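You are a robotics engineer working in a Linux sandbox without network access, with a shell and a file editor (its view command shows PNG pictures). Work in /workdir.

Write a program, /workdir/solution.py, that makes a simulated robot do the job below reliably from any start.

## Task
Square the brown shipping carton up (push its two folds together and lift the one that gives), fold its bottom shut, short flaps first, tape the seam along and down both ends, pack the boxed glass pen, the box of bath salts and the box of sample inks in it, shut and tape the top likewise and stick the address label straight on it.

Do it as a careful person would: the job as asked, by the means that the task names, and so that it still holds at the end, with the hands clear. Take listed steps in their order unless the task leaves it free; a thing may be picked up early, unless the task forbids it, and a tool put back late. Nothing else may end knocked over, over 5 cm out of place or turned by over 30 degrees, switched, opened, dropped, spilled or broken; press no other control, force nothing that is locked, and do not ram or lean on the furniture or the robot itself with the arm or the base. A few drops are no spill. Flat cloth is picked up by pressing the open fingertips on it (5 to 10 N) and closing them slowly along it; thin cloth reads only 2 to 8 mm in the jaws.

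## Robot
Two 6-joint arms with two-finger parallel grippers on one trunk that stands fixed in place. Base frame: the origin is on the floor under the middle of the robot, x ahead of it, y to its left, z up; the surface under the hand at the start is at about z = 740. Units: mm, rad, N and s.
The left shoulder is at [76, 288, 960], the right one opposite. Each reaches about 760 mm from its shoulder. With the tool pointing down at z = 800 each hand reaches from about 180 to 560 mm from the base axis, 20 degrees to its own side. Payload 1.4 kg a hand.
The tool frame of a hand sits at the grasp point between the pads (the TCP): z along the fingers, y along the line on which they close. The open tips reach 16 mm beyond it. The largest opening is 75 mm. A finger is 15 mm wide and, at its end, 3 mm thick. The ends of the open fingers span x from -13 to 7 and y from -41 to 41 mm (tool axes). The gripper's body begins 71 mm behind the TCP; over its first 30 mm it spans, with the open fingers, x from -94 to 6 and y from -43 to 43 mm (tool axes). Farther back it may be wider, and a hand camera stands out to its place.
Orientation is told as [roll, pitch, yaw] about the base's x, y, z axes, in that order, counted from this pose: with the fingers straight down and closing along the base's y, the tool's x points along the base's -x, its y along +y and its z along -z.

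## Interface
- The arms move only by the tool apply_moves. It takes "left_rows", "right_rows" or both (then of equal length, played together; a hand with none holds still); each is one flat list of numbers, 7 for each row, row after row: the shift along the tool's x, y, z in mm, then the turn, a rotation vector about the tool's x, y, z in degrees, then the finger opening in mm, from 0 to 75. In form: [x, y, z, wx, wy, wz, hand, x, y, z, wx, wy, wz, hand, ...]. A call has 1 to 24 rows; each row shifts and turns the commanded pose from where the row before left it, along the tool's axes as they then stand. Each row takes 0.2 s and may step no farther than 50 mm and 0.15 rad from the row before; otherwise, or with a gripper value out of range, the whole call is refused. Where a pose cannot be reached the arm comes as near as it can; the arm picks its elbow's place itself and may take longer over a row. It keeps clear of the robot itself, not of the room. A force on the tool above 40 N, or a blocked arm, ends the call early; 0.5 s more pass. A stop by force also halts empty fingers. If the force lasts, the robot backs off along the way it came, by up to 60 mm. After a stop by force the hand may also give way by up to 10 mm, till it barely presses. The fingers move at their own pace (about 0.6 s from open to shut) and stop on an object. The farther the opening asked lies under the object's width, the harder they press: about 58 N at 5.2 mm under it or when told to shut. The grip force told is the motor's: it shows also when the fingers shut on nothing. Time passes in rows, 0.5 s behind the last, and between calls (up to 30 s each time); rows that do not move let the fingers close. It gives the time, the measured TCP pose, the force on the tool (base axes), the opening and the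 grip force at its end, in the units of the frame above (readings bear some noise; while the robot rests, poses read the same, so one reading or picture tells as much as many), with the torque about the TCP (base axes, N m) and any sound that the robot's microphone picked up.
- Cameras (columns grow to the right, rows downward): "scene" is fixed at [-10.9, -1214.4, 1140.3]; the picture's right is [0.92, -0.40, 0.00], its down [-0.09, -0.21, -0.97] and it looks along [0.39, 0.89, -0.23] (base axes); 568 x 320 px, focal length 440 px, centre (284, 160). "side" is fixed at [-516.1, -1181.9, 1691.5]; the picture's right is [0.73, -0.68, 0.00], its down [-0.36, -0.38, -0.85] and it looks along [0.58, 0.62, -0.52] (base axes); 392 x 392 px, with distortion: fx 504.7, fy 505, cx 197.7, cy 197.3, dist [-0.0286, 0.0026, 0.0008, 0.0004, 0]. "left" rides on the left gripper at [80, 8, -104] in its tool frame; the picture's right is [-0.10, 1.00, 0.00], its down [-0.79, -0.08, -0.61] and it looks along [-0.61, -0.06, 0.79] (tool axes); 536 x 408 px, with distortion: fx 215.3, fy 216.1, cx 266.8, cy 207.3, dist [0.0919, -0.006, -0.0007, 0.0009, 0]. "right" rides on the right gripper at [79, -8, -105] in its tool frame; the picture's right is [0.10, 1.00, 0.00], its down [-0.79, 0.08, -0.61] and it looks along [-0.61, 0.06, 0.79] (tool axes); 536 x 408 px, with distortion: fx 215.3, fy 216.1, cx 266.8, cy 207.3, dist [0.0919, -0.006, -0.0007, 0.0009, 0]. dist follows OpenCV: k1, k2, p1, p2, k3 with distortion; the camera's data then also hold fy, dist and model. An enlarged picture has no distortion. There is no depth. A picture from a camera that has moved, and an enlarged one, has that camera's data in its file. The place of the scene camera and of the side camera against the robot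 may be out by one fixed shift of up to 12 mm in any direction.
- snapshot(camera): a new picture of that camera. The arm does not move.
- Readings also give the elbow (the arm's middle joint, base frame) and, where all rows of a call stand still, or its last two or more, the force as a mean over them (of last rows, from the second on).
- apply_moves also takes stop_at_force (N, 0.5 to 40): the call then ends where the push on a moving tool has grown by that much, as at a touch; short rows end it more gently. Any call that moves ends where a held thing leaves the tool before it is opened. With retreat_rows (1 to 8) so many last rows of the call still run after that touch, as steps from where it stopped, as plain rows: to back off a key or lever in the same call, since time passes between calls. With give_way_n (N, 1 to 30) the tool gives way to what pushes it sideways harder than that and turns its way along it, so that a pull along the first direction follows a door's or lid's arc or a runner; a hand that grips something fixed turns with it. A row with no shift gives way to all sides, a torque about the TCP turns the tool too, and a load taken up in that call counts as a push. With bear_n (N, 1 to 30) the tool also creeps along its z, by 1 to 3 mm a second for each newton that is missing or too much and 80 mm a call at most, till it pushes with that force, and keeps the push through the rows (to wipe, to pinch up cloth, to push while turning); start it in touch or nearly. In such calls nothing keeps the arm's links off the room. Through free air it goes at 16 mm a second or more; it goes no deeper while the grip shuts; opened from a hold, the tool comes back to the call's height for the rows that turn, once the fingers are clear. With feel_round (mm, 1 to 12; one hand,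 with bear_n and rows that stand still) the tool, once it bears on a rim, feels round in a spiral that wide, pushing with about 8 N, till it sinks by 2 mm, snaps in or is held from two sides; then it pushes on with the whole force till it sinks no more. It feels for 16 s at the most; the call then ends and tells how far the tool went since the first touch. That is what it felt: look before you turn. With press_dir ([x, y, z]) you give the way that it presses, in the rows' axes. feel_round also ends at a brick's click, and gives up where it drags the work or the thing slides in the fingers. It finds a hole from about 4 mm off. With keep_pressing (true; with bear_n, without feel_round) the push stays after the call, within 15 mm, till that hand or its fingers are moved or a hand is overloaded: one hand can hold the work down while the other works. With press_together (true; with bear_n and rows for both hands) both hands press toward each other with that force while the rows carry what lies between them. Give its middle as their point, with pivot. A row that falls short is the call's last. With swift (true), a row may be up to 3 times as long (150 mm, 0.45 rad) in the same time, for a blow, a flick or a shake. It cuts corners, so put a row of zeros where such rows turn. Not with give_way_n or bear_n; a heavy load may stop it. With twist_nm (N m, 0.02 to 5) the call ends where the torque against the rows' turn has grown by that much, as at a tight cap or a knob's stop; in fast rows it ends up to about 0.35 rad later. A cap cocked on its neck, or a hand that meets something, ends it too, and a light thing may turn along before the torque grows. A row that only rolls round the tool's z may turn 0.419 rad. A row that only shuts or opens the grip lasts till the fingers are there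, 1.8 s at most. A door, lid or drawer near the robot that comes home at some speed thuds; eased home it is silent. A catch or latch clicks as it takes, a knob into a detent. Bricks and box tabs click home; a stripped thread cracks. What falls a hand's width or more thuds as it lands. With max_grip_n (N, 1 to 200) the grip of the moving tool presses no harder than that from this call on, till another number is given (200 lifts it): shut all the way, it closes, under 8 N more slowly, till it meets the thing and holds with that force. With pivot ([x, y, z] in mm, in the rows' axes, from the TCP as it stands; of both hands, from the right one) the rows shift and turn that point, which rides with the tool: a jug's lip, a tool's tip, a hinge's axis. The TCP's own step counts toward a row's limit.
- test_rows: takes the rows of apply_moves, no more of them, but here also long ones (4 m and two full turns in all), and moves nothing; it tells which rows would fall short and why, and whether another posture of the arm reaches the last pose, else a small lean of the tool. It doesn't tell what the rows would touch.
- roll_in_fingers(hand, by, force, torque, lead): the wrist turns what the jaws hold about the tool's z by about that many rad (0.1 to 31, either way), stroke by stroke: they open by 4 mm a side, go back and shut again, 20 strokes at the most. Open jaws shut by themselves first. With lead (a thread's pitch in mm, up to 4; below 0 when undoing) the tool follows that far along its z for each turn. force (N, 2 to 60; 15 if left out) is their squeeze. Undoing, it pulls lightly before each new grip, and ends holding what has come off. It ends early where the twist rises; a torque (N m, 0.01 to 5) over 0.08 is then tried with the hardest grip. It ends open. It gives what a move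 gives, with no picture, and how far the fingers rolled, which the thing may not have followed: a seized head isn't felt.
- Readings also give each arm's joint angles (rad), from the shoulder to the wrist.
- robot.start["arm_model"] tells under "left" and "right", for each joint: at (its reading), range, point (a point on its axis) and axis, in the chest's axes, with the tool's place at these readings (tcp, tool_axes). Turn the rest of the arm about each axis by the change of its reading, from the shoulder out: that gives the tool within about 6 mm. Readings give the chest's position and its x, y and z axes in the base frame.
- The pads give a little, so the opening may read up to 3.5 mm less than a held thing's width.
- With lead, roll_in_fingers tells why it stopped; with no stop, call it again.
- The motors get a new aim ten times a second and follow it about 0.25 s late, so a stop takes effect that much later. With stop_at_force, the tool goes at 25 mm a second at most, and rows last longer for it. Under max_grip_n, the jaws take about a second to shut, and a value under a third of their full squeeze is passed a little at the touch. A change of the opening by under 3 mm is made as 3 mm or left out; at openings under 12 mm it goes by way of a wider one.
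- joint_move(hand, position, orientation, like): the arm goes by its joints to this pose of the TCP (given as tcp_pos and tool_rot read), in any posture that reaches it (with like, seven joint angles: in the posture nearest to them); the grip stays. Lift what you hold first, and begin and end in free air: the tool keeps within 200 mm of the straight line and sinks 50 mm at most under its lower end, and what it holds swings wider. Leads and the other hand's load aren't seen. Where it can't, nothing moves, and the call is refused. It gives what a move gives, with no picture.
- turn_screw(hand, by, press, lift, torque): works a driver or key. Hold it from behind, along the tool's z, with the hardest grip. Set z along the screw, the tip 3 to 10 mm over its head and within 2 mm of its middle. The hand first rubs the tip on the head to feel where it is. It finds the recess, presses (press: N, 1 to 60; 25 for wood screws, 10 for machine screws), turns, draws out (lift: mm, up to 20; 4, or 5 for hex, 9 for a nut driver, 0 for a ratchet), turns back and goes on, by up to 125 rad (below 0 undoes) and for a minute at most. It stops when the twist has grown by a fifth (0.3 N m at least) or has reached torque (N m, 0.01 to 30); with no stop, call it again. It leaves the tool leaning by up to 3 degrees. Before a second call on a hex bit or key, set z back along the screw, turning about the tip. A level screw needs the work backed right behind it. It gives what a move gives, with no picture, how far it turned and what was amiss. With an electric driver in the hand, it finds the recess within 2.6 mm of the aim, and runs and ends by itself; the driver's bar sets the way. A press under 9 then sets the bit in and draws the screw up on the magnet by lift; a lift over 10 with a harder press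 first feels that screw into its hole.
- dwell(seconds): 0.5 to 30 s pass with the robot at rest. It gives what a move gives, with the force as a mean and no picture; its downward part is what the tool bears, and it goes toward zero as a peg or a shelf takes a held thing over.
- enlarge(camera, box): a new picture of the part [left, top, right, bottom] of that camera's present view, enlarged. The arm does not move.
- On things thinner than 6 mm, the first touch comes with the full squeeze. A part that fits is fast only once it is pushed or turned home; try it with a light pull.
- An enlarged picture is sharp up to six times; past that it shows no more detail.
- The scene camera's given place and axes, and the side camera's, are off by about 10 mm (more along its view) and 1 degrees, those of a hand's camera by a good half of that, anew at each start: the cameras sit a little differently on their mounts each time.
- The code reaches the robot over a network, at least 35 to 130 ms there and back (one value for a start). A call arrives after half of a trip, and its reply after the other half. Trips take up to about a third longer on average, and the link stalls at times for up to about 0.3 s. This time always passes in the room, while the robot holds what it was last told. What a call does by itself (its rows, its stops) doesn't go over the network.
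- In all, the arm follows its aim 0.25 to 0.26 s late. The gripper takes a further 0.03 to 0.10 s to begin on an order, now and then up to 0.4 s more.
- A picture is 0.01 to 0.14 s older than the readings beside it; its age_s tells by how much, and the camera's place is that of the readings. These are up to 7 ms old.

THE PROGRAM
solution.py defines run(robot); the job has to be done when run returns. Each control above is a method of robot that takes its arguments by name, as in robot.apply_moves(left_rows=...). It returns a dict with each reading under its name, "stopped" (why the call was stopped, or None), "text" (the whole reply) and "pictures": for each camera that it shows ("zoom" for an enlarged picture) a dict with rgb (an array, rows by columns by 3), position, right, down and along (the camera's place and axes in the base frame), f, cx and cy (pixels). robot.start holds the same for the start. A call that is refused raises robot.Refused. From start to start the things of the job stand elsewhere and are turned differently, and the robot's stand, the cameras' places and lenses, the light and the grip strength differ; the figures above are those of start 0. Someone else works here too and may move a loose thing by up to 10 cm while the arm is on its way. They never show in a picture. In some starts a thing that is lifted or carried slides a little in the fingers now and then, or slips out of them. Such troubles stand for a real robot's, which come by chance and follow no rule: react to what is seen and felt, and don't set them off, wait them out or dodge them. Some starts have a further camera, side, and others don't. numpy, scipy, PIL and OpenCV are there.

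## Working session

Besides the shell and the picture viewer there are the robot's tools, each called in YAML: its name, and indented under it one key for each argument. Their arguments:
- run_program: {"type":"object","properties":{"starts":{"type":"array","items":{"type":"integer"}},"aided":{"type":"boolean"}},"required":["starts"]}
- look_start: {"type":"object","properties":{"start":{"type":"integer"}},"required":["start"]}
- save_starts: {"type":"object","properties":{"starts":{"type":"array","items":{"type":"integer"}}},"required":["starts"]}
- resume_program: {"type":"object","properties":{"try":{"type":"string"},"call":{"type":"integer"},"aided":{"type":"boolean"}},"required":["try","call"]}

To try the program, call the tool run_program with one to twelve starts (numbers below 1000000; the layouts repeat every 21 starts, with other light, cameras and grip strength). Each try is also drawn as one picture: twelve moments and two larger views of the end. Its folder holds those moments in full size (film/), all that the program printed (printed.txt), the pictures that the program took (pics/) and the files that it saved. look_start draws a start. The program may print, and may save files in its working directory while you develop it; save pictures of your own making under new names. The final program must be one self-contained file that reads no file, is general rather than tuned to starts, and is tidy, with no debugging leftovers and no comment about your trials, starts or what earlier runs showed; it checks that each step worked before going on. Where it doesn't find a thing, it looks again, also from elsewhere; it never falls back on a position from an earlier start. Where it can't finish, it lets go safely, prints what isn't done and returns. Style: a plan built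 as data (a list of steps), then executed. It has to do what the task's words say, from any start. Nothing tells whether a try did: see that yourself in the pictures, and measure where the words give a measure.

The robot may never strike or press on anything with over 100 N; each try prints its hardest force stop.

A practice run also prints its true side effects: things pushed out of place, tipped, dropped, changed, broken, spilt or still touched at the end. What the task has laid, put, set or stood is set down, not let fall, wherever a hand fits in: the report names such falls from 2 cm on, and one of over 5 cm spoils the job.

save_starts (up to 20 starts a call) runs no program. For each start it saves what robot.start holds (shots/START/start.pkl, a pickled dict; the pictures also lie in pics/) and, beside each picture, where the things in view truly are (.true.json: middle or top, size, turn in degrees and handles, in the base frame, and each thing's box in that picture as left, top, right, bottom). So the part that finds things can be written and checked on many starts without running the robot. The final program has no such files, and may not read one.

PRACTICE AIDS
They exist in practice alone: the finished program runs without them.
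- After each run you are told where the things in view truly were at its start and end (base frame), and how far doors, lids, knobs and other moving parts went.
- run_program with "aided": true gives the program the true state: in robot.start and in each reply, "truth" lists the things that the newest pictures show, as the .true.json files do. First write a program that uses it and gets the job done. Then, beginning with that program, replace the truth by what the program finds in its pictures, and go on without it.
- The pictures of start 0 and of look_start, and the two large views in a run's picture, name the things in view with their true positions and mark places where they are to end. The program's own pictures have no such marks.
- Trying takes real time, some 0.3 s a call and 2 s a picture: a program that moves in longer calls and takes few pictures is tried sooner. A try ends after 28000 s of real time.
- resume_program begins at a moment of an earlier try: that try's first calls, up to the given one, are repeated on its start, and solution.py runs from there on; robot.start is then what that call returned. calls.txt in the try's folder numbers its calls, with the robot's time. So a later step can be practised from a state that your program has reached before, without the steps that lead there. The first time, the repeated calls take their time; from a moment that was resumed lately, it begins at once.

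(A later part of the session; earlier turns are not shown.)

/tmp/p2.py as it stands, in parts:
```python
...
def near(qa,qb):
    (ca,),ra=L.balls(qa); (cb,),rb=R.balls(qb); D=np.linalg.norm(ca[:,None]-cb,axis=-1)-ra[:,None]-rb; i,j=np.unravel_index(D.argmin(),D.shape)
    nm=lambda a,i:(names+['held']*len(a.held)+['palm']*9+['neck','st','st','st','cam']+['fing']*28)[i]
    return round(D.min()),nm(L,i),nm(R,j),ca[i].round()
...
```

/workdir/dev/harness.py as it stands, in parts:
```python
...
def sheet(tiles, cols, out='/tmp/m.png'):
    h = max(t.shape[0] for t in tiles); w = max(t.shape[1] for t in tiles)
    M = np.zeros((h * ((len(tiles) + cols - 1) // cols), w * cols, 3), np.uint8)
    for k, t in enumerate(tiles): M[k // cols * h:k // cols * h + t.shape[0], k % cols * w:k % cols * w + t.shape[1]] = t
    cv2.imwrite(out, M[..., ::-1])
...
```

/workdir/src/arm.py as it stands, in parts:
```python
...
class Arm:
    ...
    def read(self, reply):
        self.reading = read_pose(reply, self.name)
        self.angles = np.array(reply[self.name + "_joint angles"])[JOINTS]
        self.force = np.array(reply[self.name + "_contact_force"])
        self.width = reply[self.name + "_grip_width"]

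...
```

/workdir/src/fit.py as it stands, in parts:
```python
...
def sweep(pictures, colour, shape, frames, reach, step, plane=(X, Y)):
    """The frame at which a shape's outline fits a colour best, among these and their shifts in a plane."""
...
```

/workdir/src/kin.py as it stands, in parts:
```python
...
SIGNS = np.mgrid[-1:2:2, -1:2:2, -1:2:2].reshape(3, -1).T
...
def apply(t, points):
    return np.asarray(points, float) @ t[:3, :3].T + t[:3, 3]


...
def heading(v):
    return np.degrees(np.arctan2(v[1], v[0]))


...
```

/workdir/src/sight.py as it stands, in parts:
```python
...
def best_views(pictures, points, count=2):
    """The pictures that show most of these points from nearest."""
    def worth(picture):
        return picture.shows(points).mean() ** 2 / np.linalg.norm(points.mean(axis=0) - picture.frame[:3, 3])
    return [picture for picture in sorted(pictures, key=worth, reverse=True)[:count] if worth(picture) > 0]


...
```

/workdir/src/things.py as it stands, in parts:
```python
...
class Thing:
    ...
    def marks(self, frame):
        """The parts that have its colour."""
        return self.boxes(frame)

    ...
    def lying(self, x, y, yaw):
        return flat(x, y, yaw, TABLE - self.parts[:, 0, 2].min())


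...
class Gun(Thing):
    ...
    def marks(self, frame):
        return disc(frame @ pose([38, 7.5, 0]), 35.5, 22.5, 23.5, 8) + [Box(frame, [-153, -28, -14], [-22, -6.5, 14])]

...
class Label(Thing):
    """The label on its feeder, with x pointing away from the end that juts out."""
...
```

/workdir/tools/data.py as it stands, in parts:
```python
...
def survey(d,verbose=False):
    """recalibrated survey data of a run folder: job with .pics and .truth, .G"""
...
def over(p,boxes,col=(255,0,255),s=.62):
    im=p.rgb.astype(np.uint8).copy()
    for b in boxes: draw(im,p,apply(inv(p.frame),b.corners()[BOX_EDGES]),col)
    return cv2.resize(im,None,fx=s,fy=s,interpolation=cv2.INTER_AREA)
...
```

```bash
cd /workdir && sed -n 48,66p src/rig.py; for f in e30 e31 e32 e33 e34 e35 e36 tape goods; do echo "## $f"; cat exp/$f.py; done; cat tools/dry.py tools/lib.py
```

```text
            (u, v), half = arm.lens.project(seen)[0], np.clip(arm.lens.focal[0] * span / 2 / seen[2], 34, 200)
            u, v = np.clip(u, 1.3 * half, arm.lens.width - 1.3 * half), np.clip(v, half, arm.lens.height - half)
            box = [int(k) for k in (u - 1.3 * half, v - half, u + 1.3 * half, v + half)]
            picture = Picture(self.call("enlarge", camera=arm.name, box=box)["pictures"]["zoom"])
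        return self.placed(arm, picture)

    def watch(self, arm, points, distances, elevations=(35, 80), bearings=(-180, 180)):
        """A picture of these points, from a free posture that shows them well.

        Distances, elevations and bearings are the ranges in which the camera may be, from the points' middle."""
        middle, other = np.mean(points, axis=0), self.other(arm)
        far, up, about, roll, above = self.random.uniform(*np.transpose([distances, elevations, bearings, (-180, 180), (5, 28)]), (3000, 5)).T
        eyes = middle + far[:, None] * (spun(Z, np.radians(about)) @ spun(Y, -np.radians(up)))[..., 0]
        tools = arm.aimed(eyes, middle, roll, above)
        qs, slack = arm.chain.inverse(tools)
        qs, cameras = qs[slack > 0.05], tools[slack > 0.05] @ arm.camera
        seen = (points - cameras[:, None, :3, 3]) @ cameras[:, :3, :3]
        lens = arm.lens
        lens.hidden = arm.own_mask(lens)
## e30
def run(robot):
    WHY[0]=True
    job=begin(robot,'047*/ck_0357*'); rig=job.rig; L,R=rig.arms; h=hand(job); dry=globals().get('DRY'); c=h.see()
    k=Carrying(rig); k.set_down(R,job.gun,job.gun.frame); rig.look(R); print('gun',job.gun.frame[:3,3],heading(job.gun.frame[:,0]),tgun(job)[:3,3],heading(tgun(job)[:,0]))
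    p=h.plan_swivel(c,bottom_up(425,-170,3)); tell(p.ways); h.swivel(p); h.sync('swivelled')
    for goal in (lying(425,-170,3),upright(440,-170,3)):
        p=h.plan_tumble(h.carton,goal); tell(p.ways); h.carry(p); h.sync('tumbled')
    checkpoint(job,'upright')
## e31
def run(robot):
    WHY[0]=True
    job=begin(robot,'049*/ck_0394*'); rig=job.rig; L,R=rig.arms; h=hand(job); dry=globals().get('DRY'); c=h.see(); goods(job); k=Carrying(rig)
    rig.park(R)
    for n,t in job.goods.items():
        seat=SEATS[n]; final=[box_grasp(t,f,0,seat.off_centre) for f in (0,1)]
        opts=[(f,l) for f in (0,1) for l in range(-40,41,10)]
        spots=[t.lying(x,y,yaw) for x in range(270,451,30) for y in range(0,151,30) for yaw in range(0,360,20)]
        g,spot=k.plan_move(L,t,[box_grasp(t,*o) for o in opts],np.array([abs(o[1])/20 for o in opts]),spots,k.rate(R,t,spots,final).min(1))
        print('relay',spot[:2,3],heading(spot[:,0]))
        fetch(job,L,t,g); k.set_down(L,t,spot); rig.park(L)
        fetch(job,R,t,final[k.rate(R,t,t.frame,final).argmin()])
        d=plan_descent(rig,R,t,c); print(d.way.cost,[(apply(inv(floor_of(c)),p[:3,3]).round().tolist(),round(np.degrees(np.arcsin(p[:3,2]@floor_of(c)[:3,1])))) for p in d.way.poses],np.degrees(d.way.qs[-1]))
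        snap(rig,R,None,None,'held'); checkpoint(job,'held')
        pack(rig,R,t,d); snap(rig,R,None,None,'packed')
        if not dry:
            print('packed',apply(inv(floor_of(c)),tframe(job,TK[n])[:3,3]),TAP.truth[TK[n]]); c=h.see()
    checkpoint(job,'packed')
## e32
def shorts(h,end):
    c=h.carton
    p=h.plan_folding({a:((c.short_wall(a.side),end),0) for a in h.rig.arms},np.array([0,20,40,60,80,100,118,134,148]),lambda a:np.interp(a,[0,90,148],[62,56,38]))
    tell(p.ways); print(h.fold(p,lambda a:np.interp(a,[0,17,60,90,150],[0,350,370,260,170]))); h.sync('free')
def run(robot):
    WHY[0]=True
    job=begin(robot,'051*/ck_0488*'); rig=job.rig; L,R=rig.arms; h=hand(job); dry=globals().get('DRY'); c=h.see(); k=Carrying(rig)
    for n,t in list(job.goods.items())[1:]:
        seat=SEATS[n]; final=[box_grasp(t,f,0,seat.off_centre) for f in (0,1)]
        if n=='inks':
            opts=[(f,l) for f in (0,1) for l in range(-40,41,10)]
            spots=[t.lying(x,y,yaw) for x in range(270,451,30) for y in range(0,151,30) for yaw in range(0,360,20)]
            g,spot=k.plan_move(L,t,[box_grasp(t,*o) for o in opts],np.array([abs(o[1])/20 for o in opts]),spots,k.rate(R,t,spots,final).min(1))
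            fetch(job,L,t,g); k.set_down(L,t,spot); rig.park(L)
            fetch(job,R,t,final[k.rate(R,t,t.frame,final).argmin()])
        d=plan_descent(rig,R,t,c); print(d.way.cost,[(apply(inv(floor_of(c)),p[:3,3]).round().tolist(),round(np.degrees(np.arcsin(p[:3,2]@floor_of(c)[:3,1])))) for p in d.way.poses],np.degrees(d.way.qs[-1]))
        pack(rig,R,t,d); snap(rig,R,None,None,'packed')
        if not dry:
            print('packed',apply(inv(floor_of(c)),tframe(job,TK[n])[:3,3]),TAP.truth[TK[n]]['tilt']); c=h.see()
    checkpoint(job,'packed')
    shorts(h,TOP); checkpoint(job,'shorts')
## e33
def run(robot):
    job=begin(robot,'052*/ck_0598*'); rig=job.rig; L,R=rig.arms; h=hand(job); dry=globals().get('DRY'); c=h.see(); k=Carrying(rig); gun=job.gun; t=T(rig,h); B=gun_grasp(True,-12)
    best=None; home=gun.frame; k.hold(R,gun,B); R.grip,g0=22,R.grip
    for x in (430,460,490):
      for y in (-150,-180):
        for yaw in (35,45):
            shut=c.copy(upright(x,y,yaw)).rested(); shut.flaps.update({(w,TOP):90 for w in WALLS}); s=t.plan(shut,B); print(x,y,yaw,s and round(s.cost))
            if s and (best is None or s.cost<best[0]): best=s.cost,x,y,yaw
    R.carry(); R.grip=g0; k.place(gun,home)
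    p=h.plan_swivel(c,upright(*best[1:])); tell(p.ways); h.swivel(p); h.sync('swivelled'); c=h.carton
    for w in SHORT_WALLS: h.carton.flaps[w,TOP]=90
    p=h.plan_folding({a:((c.long_wall(a.side),TOP),-20*a.side) for a in rig.arms},np.array([0,15,30,45,60,75,90]),lambda a:np.interp(a,[0,90],[60,54])); tell(p.ways)
    h.sync()
    assert h.fold(p,lambda a:np.interp(a,[0,14,25,55,70,90],[0,350,430,430,340,260])); h.sync('free'); assert dry or min(h.carton.flaps[w,TOP] for w in LONG_WALLS)>40
    if dry: h.carton.flaps.update({(w,TOP):52 for w in LONG_WALLS}); h.place_carton(h.carton)
    rig.park(L); k.hover(R,gun,B)
    if not dry: snap(rig,R,None,None,'gun'); k.place(gun,tgun(job)); k.hover(R,gun,B)
    print(k.take(R,gun,B),R.width)
    if dry: k.hold(R,gun,B)
    snap(rig,R,None,None,'gun'); checkpoint(job,'gun')
    shut=h.carton.copy(); shut.flaps.update({(w,TOP):90 for w in WALLS})
    s=t.plan(shut,gun.grasp); print(s.cost,s.slopes); tell({L:s.hold}); tell({L:s.brace})
    t.tape(s,shut,gun.grasp); top=s.seam
    k.set_down(R,gun,gun.frame); h.sync('taped'); rig.park(R); checkpoint(job,'taped')
    scene('tape',at=apply(top,[0,0,-30]),span=250)
    peek(rig,L,apply(top,[-260,20,80]),apply(top,[-118,0,-20]),220,name='end')
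    lab=tframe(job,'address_label')[:3,3]; peek(rig,L,lab+[-160,60,110],lab,220,name='label'); peek(rig,L,lab+[-150,120,10],lab,180,name='label'); print(TAP.truth['address_label'])
## e34
def lab(tag=''):
    t=TAP.truth['address_label']; print(TAP.n,tag,t['centre'],t['size'],t['yaw'],t['tilt'],t['foot_top_z'],'' if t['n']==TAP.n else '?',TAP.truth.get('label_feeder',{}).get('centre'))
def label_grasp(swing,pitch,up): return pose([-43,0,0],rot(Z,swing)@rot(Y,pitch)@axes(X,up*Y))@pose(-TIP)
def run(robot):
    job=begin(robot,'053*/ck_0713*'); rig=job.rig; L,R=rig.arms; h=hand(job); dry=globals().get('DRY'); c=h.see()
    F=tframe(job,'address_label')@pose(r=rot(Z,90)); WHY[0]=True
    rig.obstacles['label_feeder']=[Box(F,[-35,-60,-75],[85,60,-1])]
    opts=[(s,p,u) for s in range(-45,46,15) for p in (0,10,20) for u in (1,-1)]
    ways=[[F@label_grasp(*o)@pose(-35*Z),F@label_grasp(*o),shifted(F@label_grasp(*o),70*Z)] for o in opts]
    w=rig.choose(L,ways,np.array([abs(s)/15+p/5 for s,p,u in opts]),grip=14,room=2); print(opts[w.picks[0]],w.cost,np.degrees(w.qs[1]))
    scene('board',at=[700,-380,810],span=200)
    h.go_to({L:w},{L:14}); rig.straight({L:w.poses[1]},step=8); rig.settle(L,within=1); scene('g',at=F[:3,3]-[30,0,0],span=160)
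    rig.fingers({L:0}); lab('shut'); print(L.width); checkpoint(job,'pinched')
    for up,back in ((10,0),(25,0),(45,5),(70,25),(90,50)):
        rig.straight({L:shifted(w.poses[1],up*Z-back*F[:3,0])},step=6); scene('g',at=F[:3,3]+[-30,0,30],span=200); lab(up); show(L)
    checkpoint(job,'held')
## e35
def lab(tag=''):
    t=TAP.truth['address_label']; print(TAP.n,tag,apply(inv(SPOT)@JOB.G,t['centre']),round(wrap(t['yaw']+90-heading(SPOT[:,0]),180)),t['tilt'],t['foot_top_z'],'' if t['n']==TAP.n else '?',*[apply(inv(SPOT)@a.tool,TIP) for a in JOB.rig.arms],apply(inv(SPOT),truth_carton(G=JOB.G).frame[:3,3]))
class LB(Labelling):
    def note(s,tag): scene(tag,at=SPOT[:3,3]+[0,0,10],span=150); lab(tag)
def run(robot):
    global SPOT,JOB
    JOB=job=begin(robot,'054*/ck_0733*'); rig=job.rig; L,R=rig.arms; h=hand(job); dry=globals().get('DRY'); c=h.see(); WHY[0]=True
    rig.travel(R,np.array([0.3,-0.2,1.9,1.2,1.57,0]))
    SPOT=seam_of(c)@pose(LABEL_SPOT); lb=LB(rig,h); lay,pin=lb.plan_laying(SPOT,Pinch(-15.9,-1)); tell({L:lay}); tell({R:pin})
    rig.park=lambda a: rig.travel(a,np.array([0.3,-0.2,1.9,1.2,1.57,0]))
    lb.lay(lay,pin); lb.note('free'); lb.rub(SPOT); del rig.park; rig.park(L); lb.note('end'); peek(rig,R,SPOT[:3,3]+[-60,-60,170],SPOT[:3,3],260,name='top'); checkpoint(job,'labelled')
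## e36
def patch(x0,x1,y0,y1): return np.array([[x,y,TABLE+20] for x in np.linspace(x0,x1,4) for y in np.linspace(y0,y1,4)])
def run(robot):
    begin(robot); job=Job(); rig=job.rig=Rig(TAP); L,R=rig.arms
    rig.obstacles['unseen']=[Box(pose(),[0,-1100,0],[1200,500,TABLE+80]),Box(pose([550,0,TABLE],rot(Y,22)),[0,-650,0],[300,20,310]),Box(pose(),[-300,420,0],[1200,600,2000])]
    cal=job.cal=Calibration(rig); job.pics=[]
    for a in rig.arms[::-1]:
        p=Picture(rig.robot.start['pictures'][a.name]); print('mount',a.find_mount(p)); cal.add(rig.placed(a,p))
    for a in rig.arms[::-1]:
        rig.park(rig.other(a))
        for k in range(7):
            rig.travel(a,cal.next_view(a)); p=rig.look(a); ok=cal.add(p); job.pics.append(p); print(a.name,ok,round(cal.misfit,2),cal.places)
        print(a.errors)
    for a,area in ((L,(250,550,-50,420)),(L,(450,780,-120,380)),(R,(250,600,-780,-420)),(R,(450,800,-780,-250))):
        job.pics.append(rig.watch(a,patch(*area),(280,480),(45,90)))
    checkpoint(job,'survey')
## tape
class T(Taping):
    def park(s,a): park(s.rig,a)
    def check(s,n): checkpoint(s.hands.job,n)
    def note(s,top,grasp,key):
        if globals().get('DRY'): return
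        rig=s.rig; g=inv(top)@rig.right.tool@inv(grasp); c=truth_carton(G=s.hands.job.G); f=inv(top)@c.frame
        print(TAP.n,np.array(key,float).tolist(),'roller',apply(g,ROLLER),'a',round(np.degrees(np.arctan2(-g[2,0],g[0,0])),1),'| c',f[:3,3]+[0,0,57.25],round(wrap(heading(f[:3,0]),180),1),'L',apply(inv(top),apply(rig.left.tool,TIP)))
def back_off(h,p,M):
    last=p.angles[-1]; A=np.linspace(last,0.6*last-4,5)[1:]
    h.push_flaps(p,A,M*np.array([.7,.4,.1,0]),rows=2)
    h.rig.straight({a:shifted(a.target,22*Z) for a in p.ways}); h.sync('free')
def tgun(job): return tframe(job,'red_tape_gun')
def regrasp(job,lean):
    rig=job.rig; L,R=rig.arms; dry=globals().get('DRY'); rig.obstacles.pop('red_tape_gun',None)
    k=Carrying(rig); gun=job.gun=Gun(); k.place(gun,tgun(job)); job.gun_home=gun.frame
    A=[gun_grasp(False,l) for l in (0,10,20,30,40)]; B=gun_grasp(True,lean)
    spots=[gun.lying(x,y,yaw) for x in range(420,601,40) for y in range(-700,-399,40) for yaw in range(-180,180,15)]
    ca=k.rate(R,gun,gun.frame,A)[0]; cs=k.rate(R,gun,spots,A); cb=k.rate(R,gun,spots,[B])
    tot=(ca+cs).min(1)+cb[:,0]+np.array([sum(np.divide(gap(s,gun.frame),(100,90))) for s in spots])
    free=np.array([min(b.distance(apply(s,gun.balls()[:,:3])).min() for n,bs in rig.obstacles.items() if n!=gun.name for b in bs) if np.isfinite(t) else 0 for s,t in zip(spots,tot)])
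    tot[free<70]=np.inf; i=np.argmin(tot); a=A[np.argmin(ca+cs[i])]; print('spot',spots[i][:2,3],heading(spots[i][:,0]),tot[i])
    k.hover(R,gun,a)
    if not dry:
        rig.call('dwell',seconds=6); rig.look(R); k.place(gun,tgun(job)); k.hover(R,gun,a)
    print(k.take(R,gun,a),R.width)
    if dry: k.hold(R,gun,a)
    k.set_down(R,gun,spots[i]); k.hover(R,gun,B)
    if not dry:
        rig.look(R); k.place(gun,tgun(job)); k.hover(R,gun,B)
    print(k.take(R,gun,B),R.width)
    if dry: k.hold(R,gun,B)
## goods
TK={'pen':'pen','bath salts':'bath_salts','inks':'sample_inks'}
def goods(job):
    k=Carrying(job.rig); job.goods={t.name:t for t in (boxed('pen',[200,44,33],1.0),boxed('bath salts',[100,55,40],2.0),boxed('inks',[80,52,45],1.5))}
    for n,t in job.goods.items(): job.rig.obstacles.pop(TK[n],None); k.place(t,tframe(job,TK[n]))
def fetch(job,arm,t,grasp):
    rig=job.rig; k=Carrying(rig); dry=globals().get('DRY')
    k.hover(arm,t,grasp)
    if not dry:
        snap(rig,arm,None,None,'hover'); f=tframe(job,TK[t.name]); 
        if f[:3,0]@t.frame[:3,0]<0: f=f@pose(r=rot(Z,180))
        print('found',gap(f,t.frame)); k.place(t,f); k.hover(arm,t,grasp)
    print(t.name,k.take(arm,t,grasp),arm.width,arm.force)
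    if dry: k.hold(arm,t,grasp)
"""dry run of solution.py on an ideal robot: python3 tools/dry.py START [truth-checkpoint glob]"""
import sys,pickle,os,glob,time
import numpy as np
os.makedirs('/tmp/dry',exist_ok=True); os.chdir('/tmp/dry')
exec(compile(open('/workdir/solution.py').read(),'solution.py','exec'))
class Dry:
    class Refused(Exception): pass
    def __init__(s,n): s.start=pickle.load(open(f'/workdir/shots/{n}/start.pkl','rb')); s.start.pop('truth',None); s.t=0
    def reply(s):
        r=dict(stopped=None,text='heard: rip, snap',time=s.t)
        for a in RIG[0].arms:
            m=a.goal-np.radians(a.errors[:6]); m=m-a.sag(m); T=a.motors.forward(m); j=np.zeros(7); j[JOINTS]=m
            r.update({a.name+'_tcp_pos':T[:3,3],a.name+'_tool_rot':Rotation.from_matrix(T[:3,:3]@DOWN.T).as_euler('xyz'),a.name+'_joint angles':j,a.name+'_contact_force':np.zeros(3),a.name+'_torque':np.zeros(3),a.name+'_grip_width':a.grip})
        return r
    def apply_moves(s,**k): s.t+=.5+.2*len(k.get('left_rows') or k.get('right_rows'))/7; return s.reply()
    def joint_move(s,**k): return s.reply()
    def dwell(s,**k): return s.reply()
    def snapshot(s,camera): return dict(stopped=None,text='',pictures={camera:s.start['pictures'].get(camera,s.start['pictures']['scene'])})
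    def enlarge(s,camera,box): return dict(stopped=None,text='',pictures={'zoom':s.start['pictures'].get(camera,s.start['pictures']['scene'])})
RIG=[]; _call=Rig.call
def call(self,*a,**k): RIG[:]=[self]; return _call(self,*a,**k)
Rig.call=call; DRY=True; t0=time.time(); d=Dry(int(sys.argv[1])); run(d); print('dry ok: robot s',round(d.t),'cpu s',round(time.time()-t0))
import pickle,sys,glob,json,os
for _f in open('/workdir/src/ORDER').read().split(): exec(compile(open('/workdir/src/'+_f).read(),_f,'exec'))
exec(open('/workdir/dev/harness.py').read())
class FakeRobot:
    class Refused(Exception): pass
    def __init__(s,n): s.start=pickle.load(open(f'/workdir/shots/{n}/start.pkl','rb'))
def truth_of(n):
    return {SHORT(t['name']):t for f in glob.glob(f'/workdir/shots/{n}/pics/*.true.json') for t in json.load(open(f))['things']}
def carton_of(t):
    if 'c' in t: return flat(*t['c']['centre'][:2],t['c']['yaw'])
    w=t.get('c_back_wall') or t['c_right_wall']; yaw=heading(-np.array(w['axis']))-90
    T=flat(*w['pivot'][:2],yaw); return T@pose([-265 if 'c_back_wall' in t else -115,0,0])
exec(open('/workdir/exp/common.py').read())
```

View /workdir/pics/m.png

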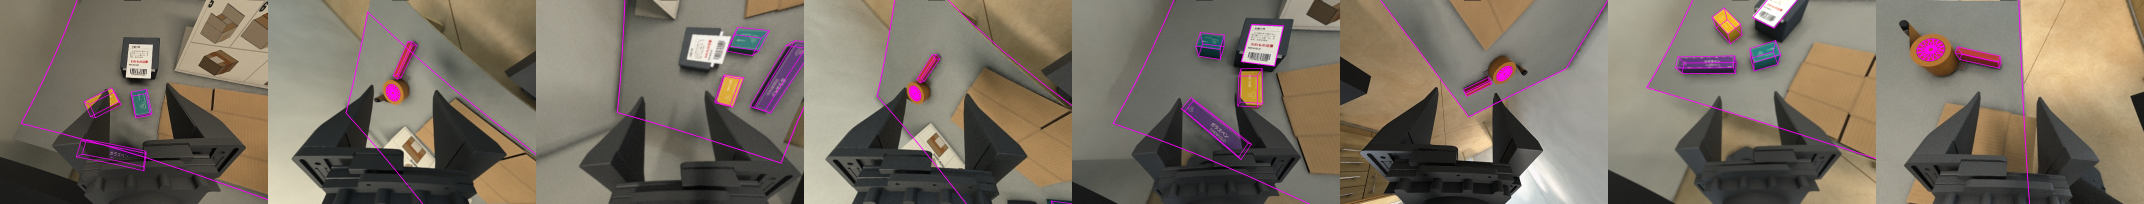

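```bash
cd /workdir && cat exp/common.py
```

```text
class Job: pass
def truth_obstacles(rig, board_x):
    t=TAP.truth
    for k in ('pen','bath_salts','sample_inks','red_tape_gun','label_feeder'):
        if k in t:
            s=np.array(t[k]['size']); rig.obstacles[k]=[Box(pose(t[k]['centre'],rot(Z,t[k]['yaw'])),-s/2,s/2)]
    rig.obstacles['board']=[Box(pose([board_x,-200,TABLE],rot(Y,20)),[0,-300,0],[200,300,320])]
def park(rig,arm):
    rig.travel(arm,np.array([-0.5,-0.2,1.9,1.2,1.57,0]))
def calibrate(job,views=7):
    rig=job.rig; cal=job.cal=Calibration(rig)
    for a in rig.arms[::-1]:
        p=Picture(rig.robot.start['pictures'][a.name]); print('mount',a.find_mount(p)); cal.add(rig.placed(a,p))
    for a in rig.arms[::-1]:
        park(rig,rig.other(a))
        for k in range(views):
            rig.travel(a,cal.next_view(a)); ok=cal.add(rig.look(a)); print(a.name,ok,round(cal.misfit,2),cal.places)
        print(a.errors)
def tframe(job,k):
    t=TAP.truth[k]; return job.G@pose(t['centre'],rot(Z,t['yaw']))
def t_obstacles(job):
    for k in ('pen','bath_salts','sample_inks','red_tape_gun','label_feeder'):
        if k in TAP.truth:
            s=np.array(TAP.truth[k]['size']); job.rig.obstacles[k]=[Box(tframe(job,k),-s/2,s/2)]
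    if 'address_label' in TAP.truth:
        F=tframe(job,'address_label'); job.rig.obstacles['label_feeder']=[Box(F,[-60,-35,-75],[60,85,2]),Box(F,[-40,-60,-6],[40,57,4])]
```

```bash
cd /workdir && cat > /tmp/l1.py <<'E'
exec(open('/workdir/tools/data.py').read())
tiles=[]
for d in ['/workdir/runs/056_start0','/workdir/runs/056_start15']:
    job=survey(d); ps=job.pics; th=Label(); near=[620,60]; reach=220
    around = th.lying(*near[:2], 0)[:3, 3] + SIGNS * [reach, reach, 0]
    v=best_views(ps,around,3); print([ps.index(p) for p in v])
    fr=sweep(v,'white',th.marks,[th.lying(*near,y) for y in th.yaws],reach,10); print(fr[:3,3],heading(fr[:,0]),apply(job.G,job.truth['address_label']['centre']),job.truth['address_label']['yaw'])
    tiles+=[over(p,th.marks(fr)) for p in v]
sheet(tiles,3,'/workdir/pics/m.png')
E
python3 /tmp/l1.py
```

```text
[1, 4, 0]
[ 630. -100.  815.] -36.0 [517.   78.2 815. ] -78.0
[14, 6, 2]
[ 710. -160.  815.] -36.0 [487.8  20.  815. ] -91.0
```

```bash
cd /workdir && head -24 runs/053*/printed.txt | cut -c1-200; ls runs | tail -12; cat tools/log.sh
```

```text
598  at [ 446.1 -172.6  797.3] x [0.06, -1.0, -0.0] z [0.0, -0.0, 1.0] corner 90.1 bot(f,r,b,l) [90.2 89.7 90.  89.7] top [-0.9 88.4  1.2 87.6]
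430 -150 35 19
430 -150 45 19
430 -180 35 20
430 -180 45 22
460 -150 35 21
460 -150 45 18
460 -180 35 21
460 -180 45 21
490 -150 35 28
490 -150 45 19
490 -180 35 32
490 -180 45 24
left cost 3.5 z [[0.4, -0.9, -0.3], [0.4, -0.9, -0.3], [0.4, -0.9, -0.3]] q [[34, 40, 133, -64, 59, 34], [45, 39, 140, -71, 70, 39]]
right cost 16.6 z [[0.2, 0.7, -0.7], [0.2, 0.7, -0.7], [0.2, 0.7, -0.7]] q [[-17, 58, 69, 56, 46, 39], [-7, 72, 43, 58, 46, 75]]
606 swivelled l[-1.7 -0.8 -0.6] r[ 0.  -0.1 -0.3] | [ 478 -128] 40 c 90.1 [90 90 90 90] [-1 88  1 87]
607 swivelled at [ 478.1 -127.9  797.3] x [0.65, -0.76, 0.0] z [0.0, 0.0, 1.0] corner 90.1 bot(f,r,b,l) [90.2 89.7 90.  89.7] top [-0.9 88.2  1.2 87.3]
right cost 8.8 z [[0.7, 0.5, -0.5], [0.5, 0.5, -0.7], [0.3, 0.2, -0.9]] q [[5, -6, 151, -21, 67, 53], [14, 23, 106, 30, 82, 69]]
left cost 24.0 z [[-0.1, -1.0, -0.2], [0.1, -0.9, -0.4], [0.3, -0.6, -0.7]] q [[21, 59, 56, 22, 18, -22], [38, 45, 74, 20, 74, 5]]
607  at [ 478.1 -127.9  797.3] x [0.65, -0.76, 0.0] z [0.0, 0.0, 1.0] corner 90.1 bot(f,r,b,l) [90.2 89.7 90.  89.7] top [-0.9 88.2  1.2 87.3]
649 free at [ 476.9 -128.4  797.3] x [0.65, -0.76, 0.0] z [0.0, 0.0, 1.0] corner 90.1 bot(f,r,b,l) [90.2 89.7 90.  89.7] top [53.2 88.4 53.2 87.6]
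True 22.0
CHECKPOINT 665 gun
17.766026314111677 [90 90 90 80 70 60 50 40 40 40 50]
048_start4
049_start4
050_start4
051_start4
052_start4
053_start4
054_start4
055_start4
056_start0
056_start15
056_start7
056_start9
#!/bin/bash
d=$(ls -d /workdir/runs/* | tail -1); sed 's/ z \[[^]]*\] c / c /' $d/printed.txt | cut -c1-${3:-200} | sed -n "${1:-1},${2:-20}p"
```

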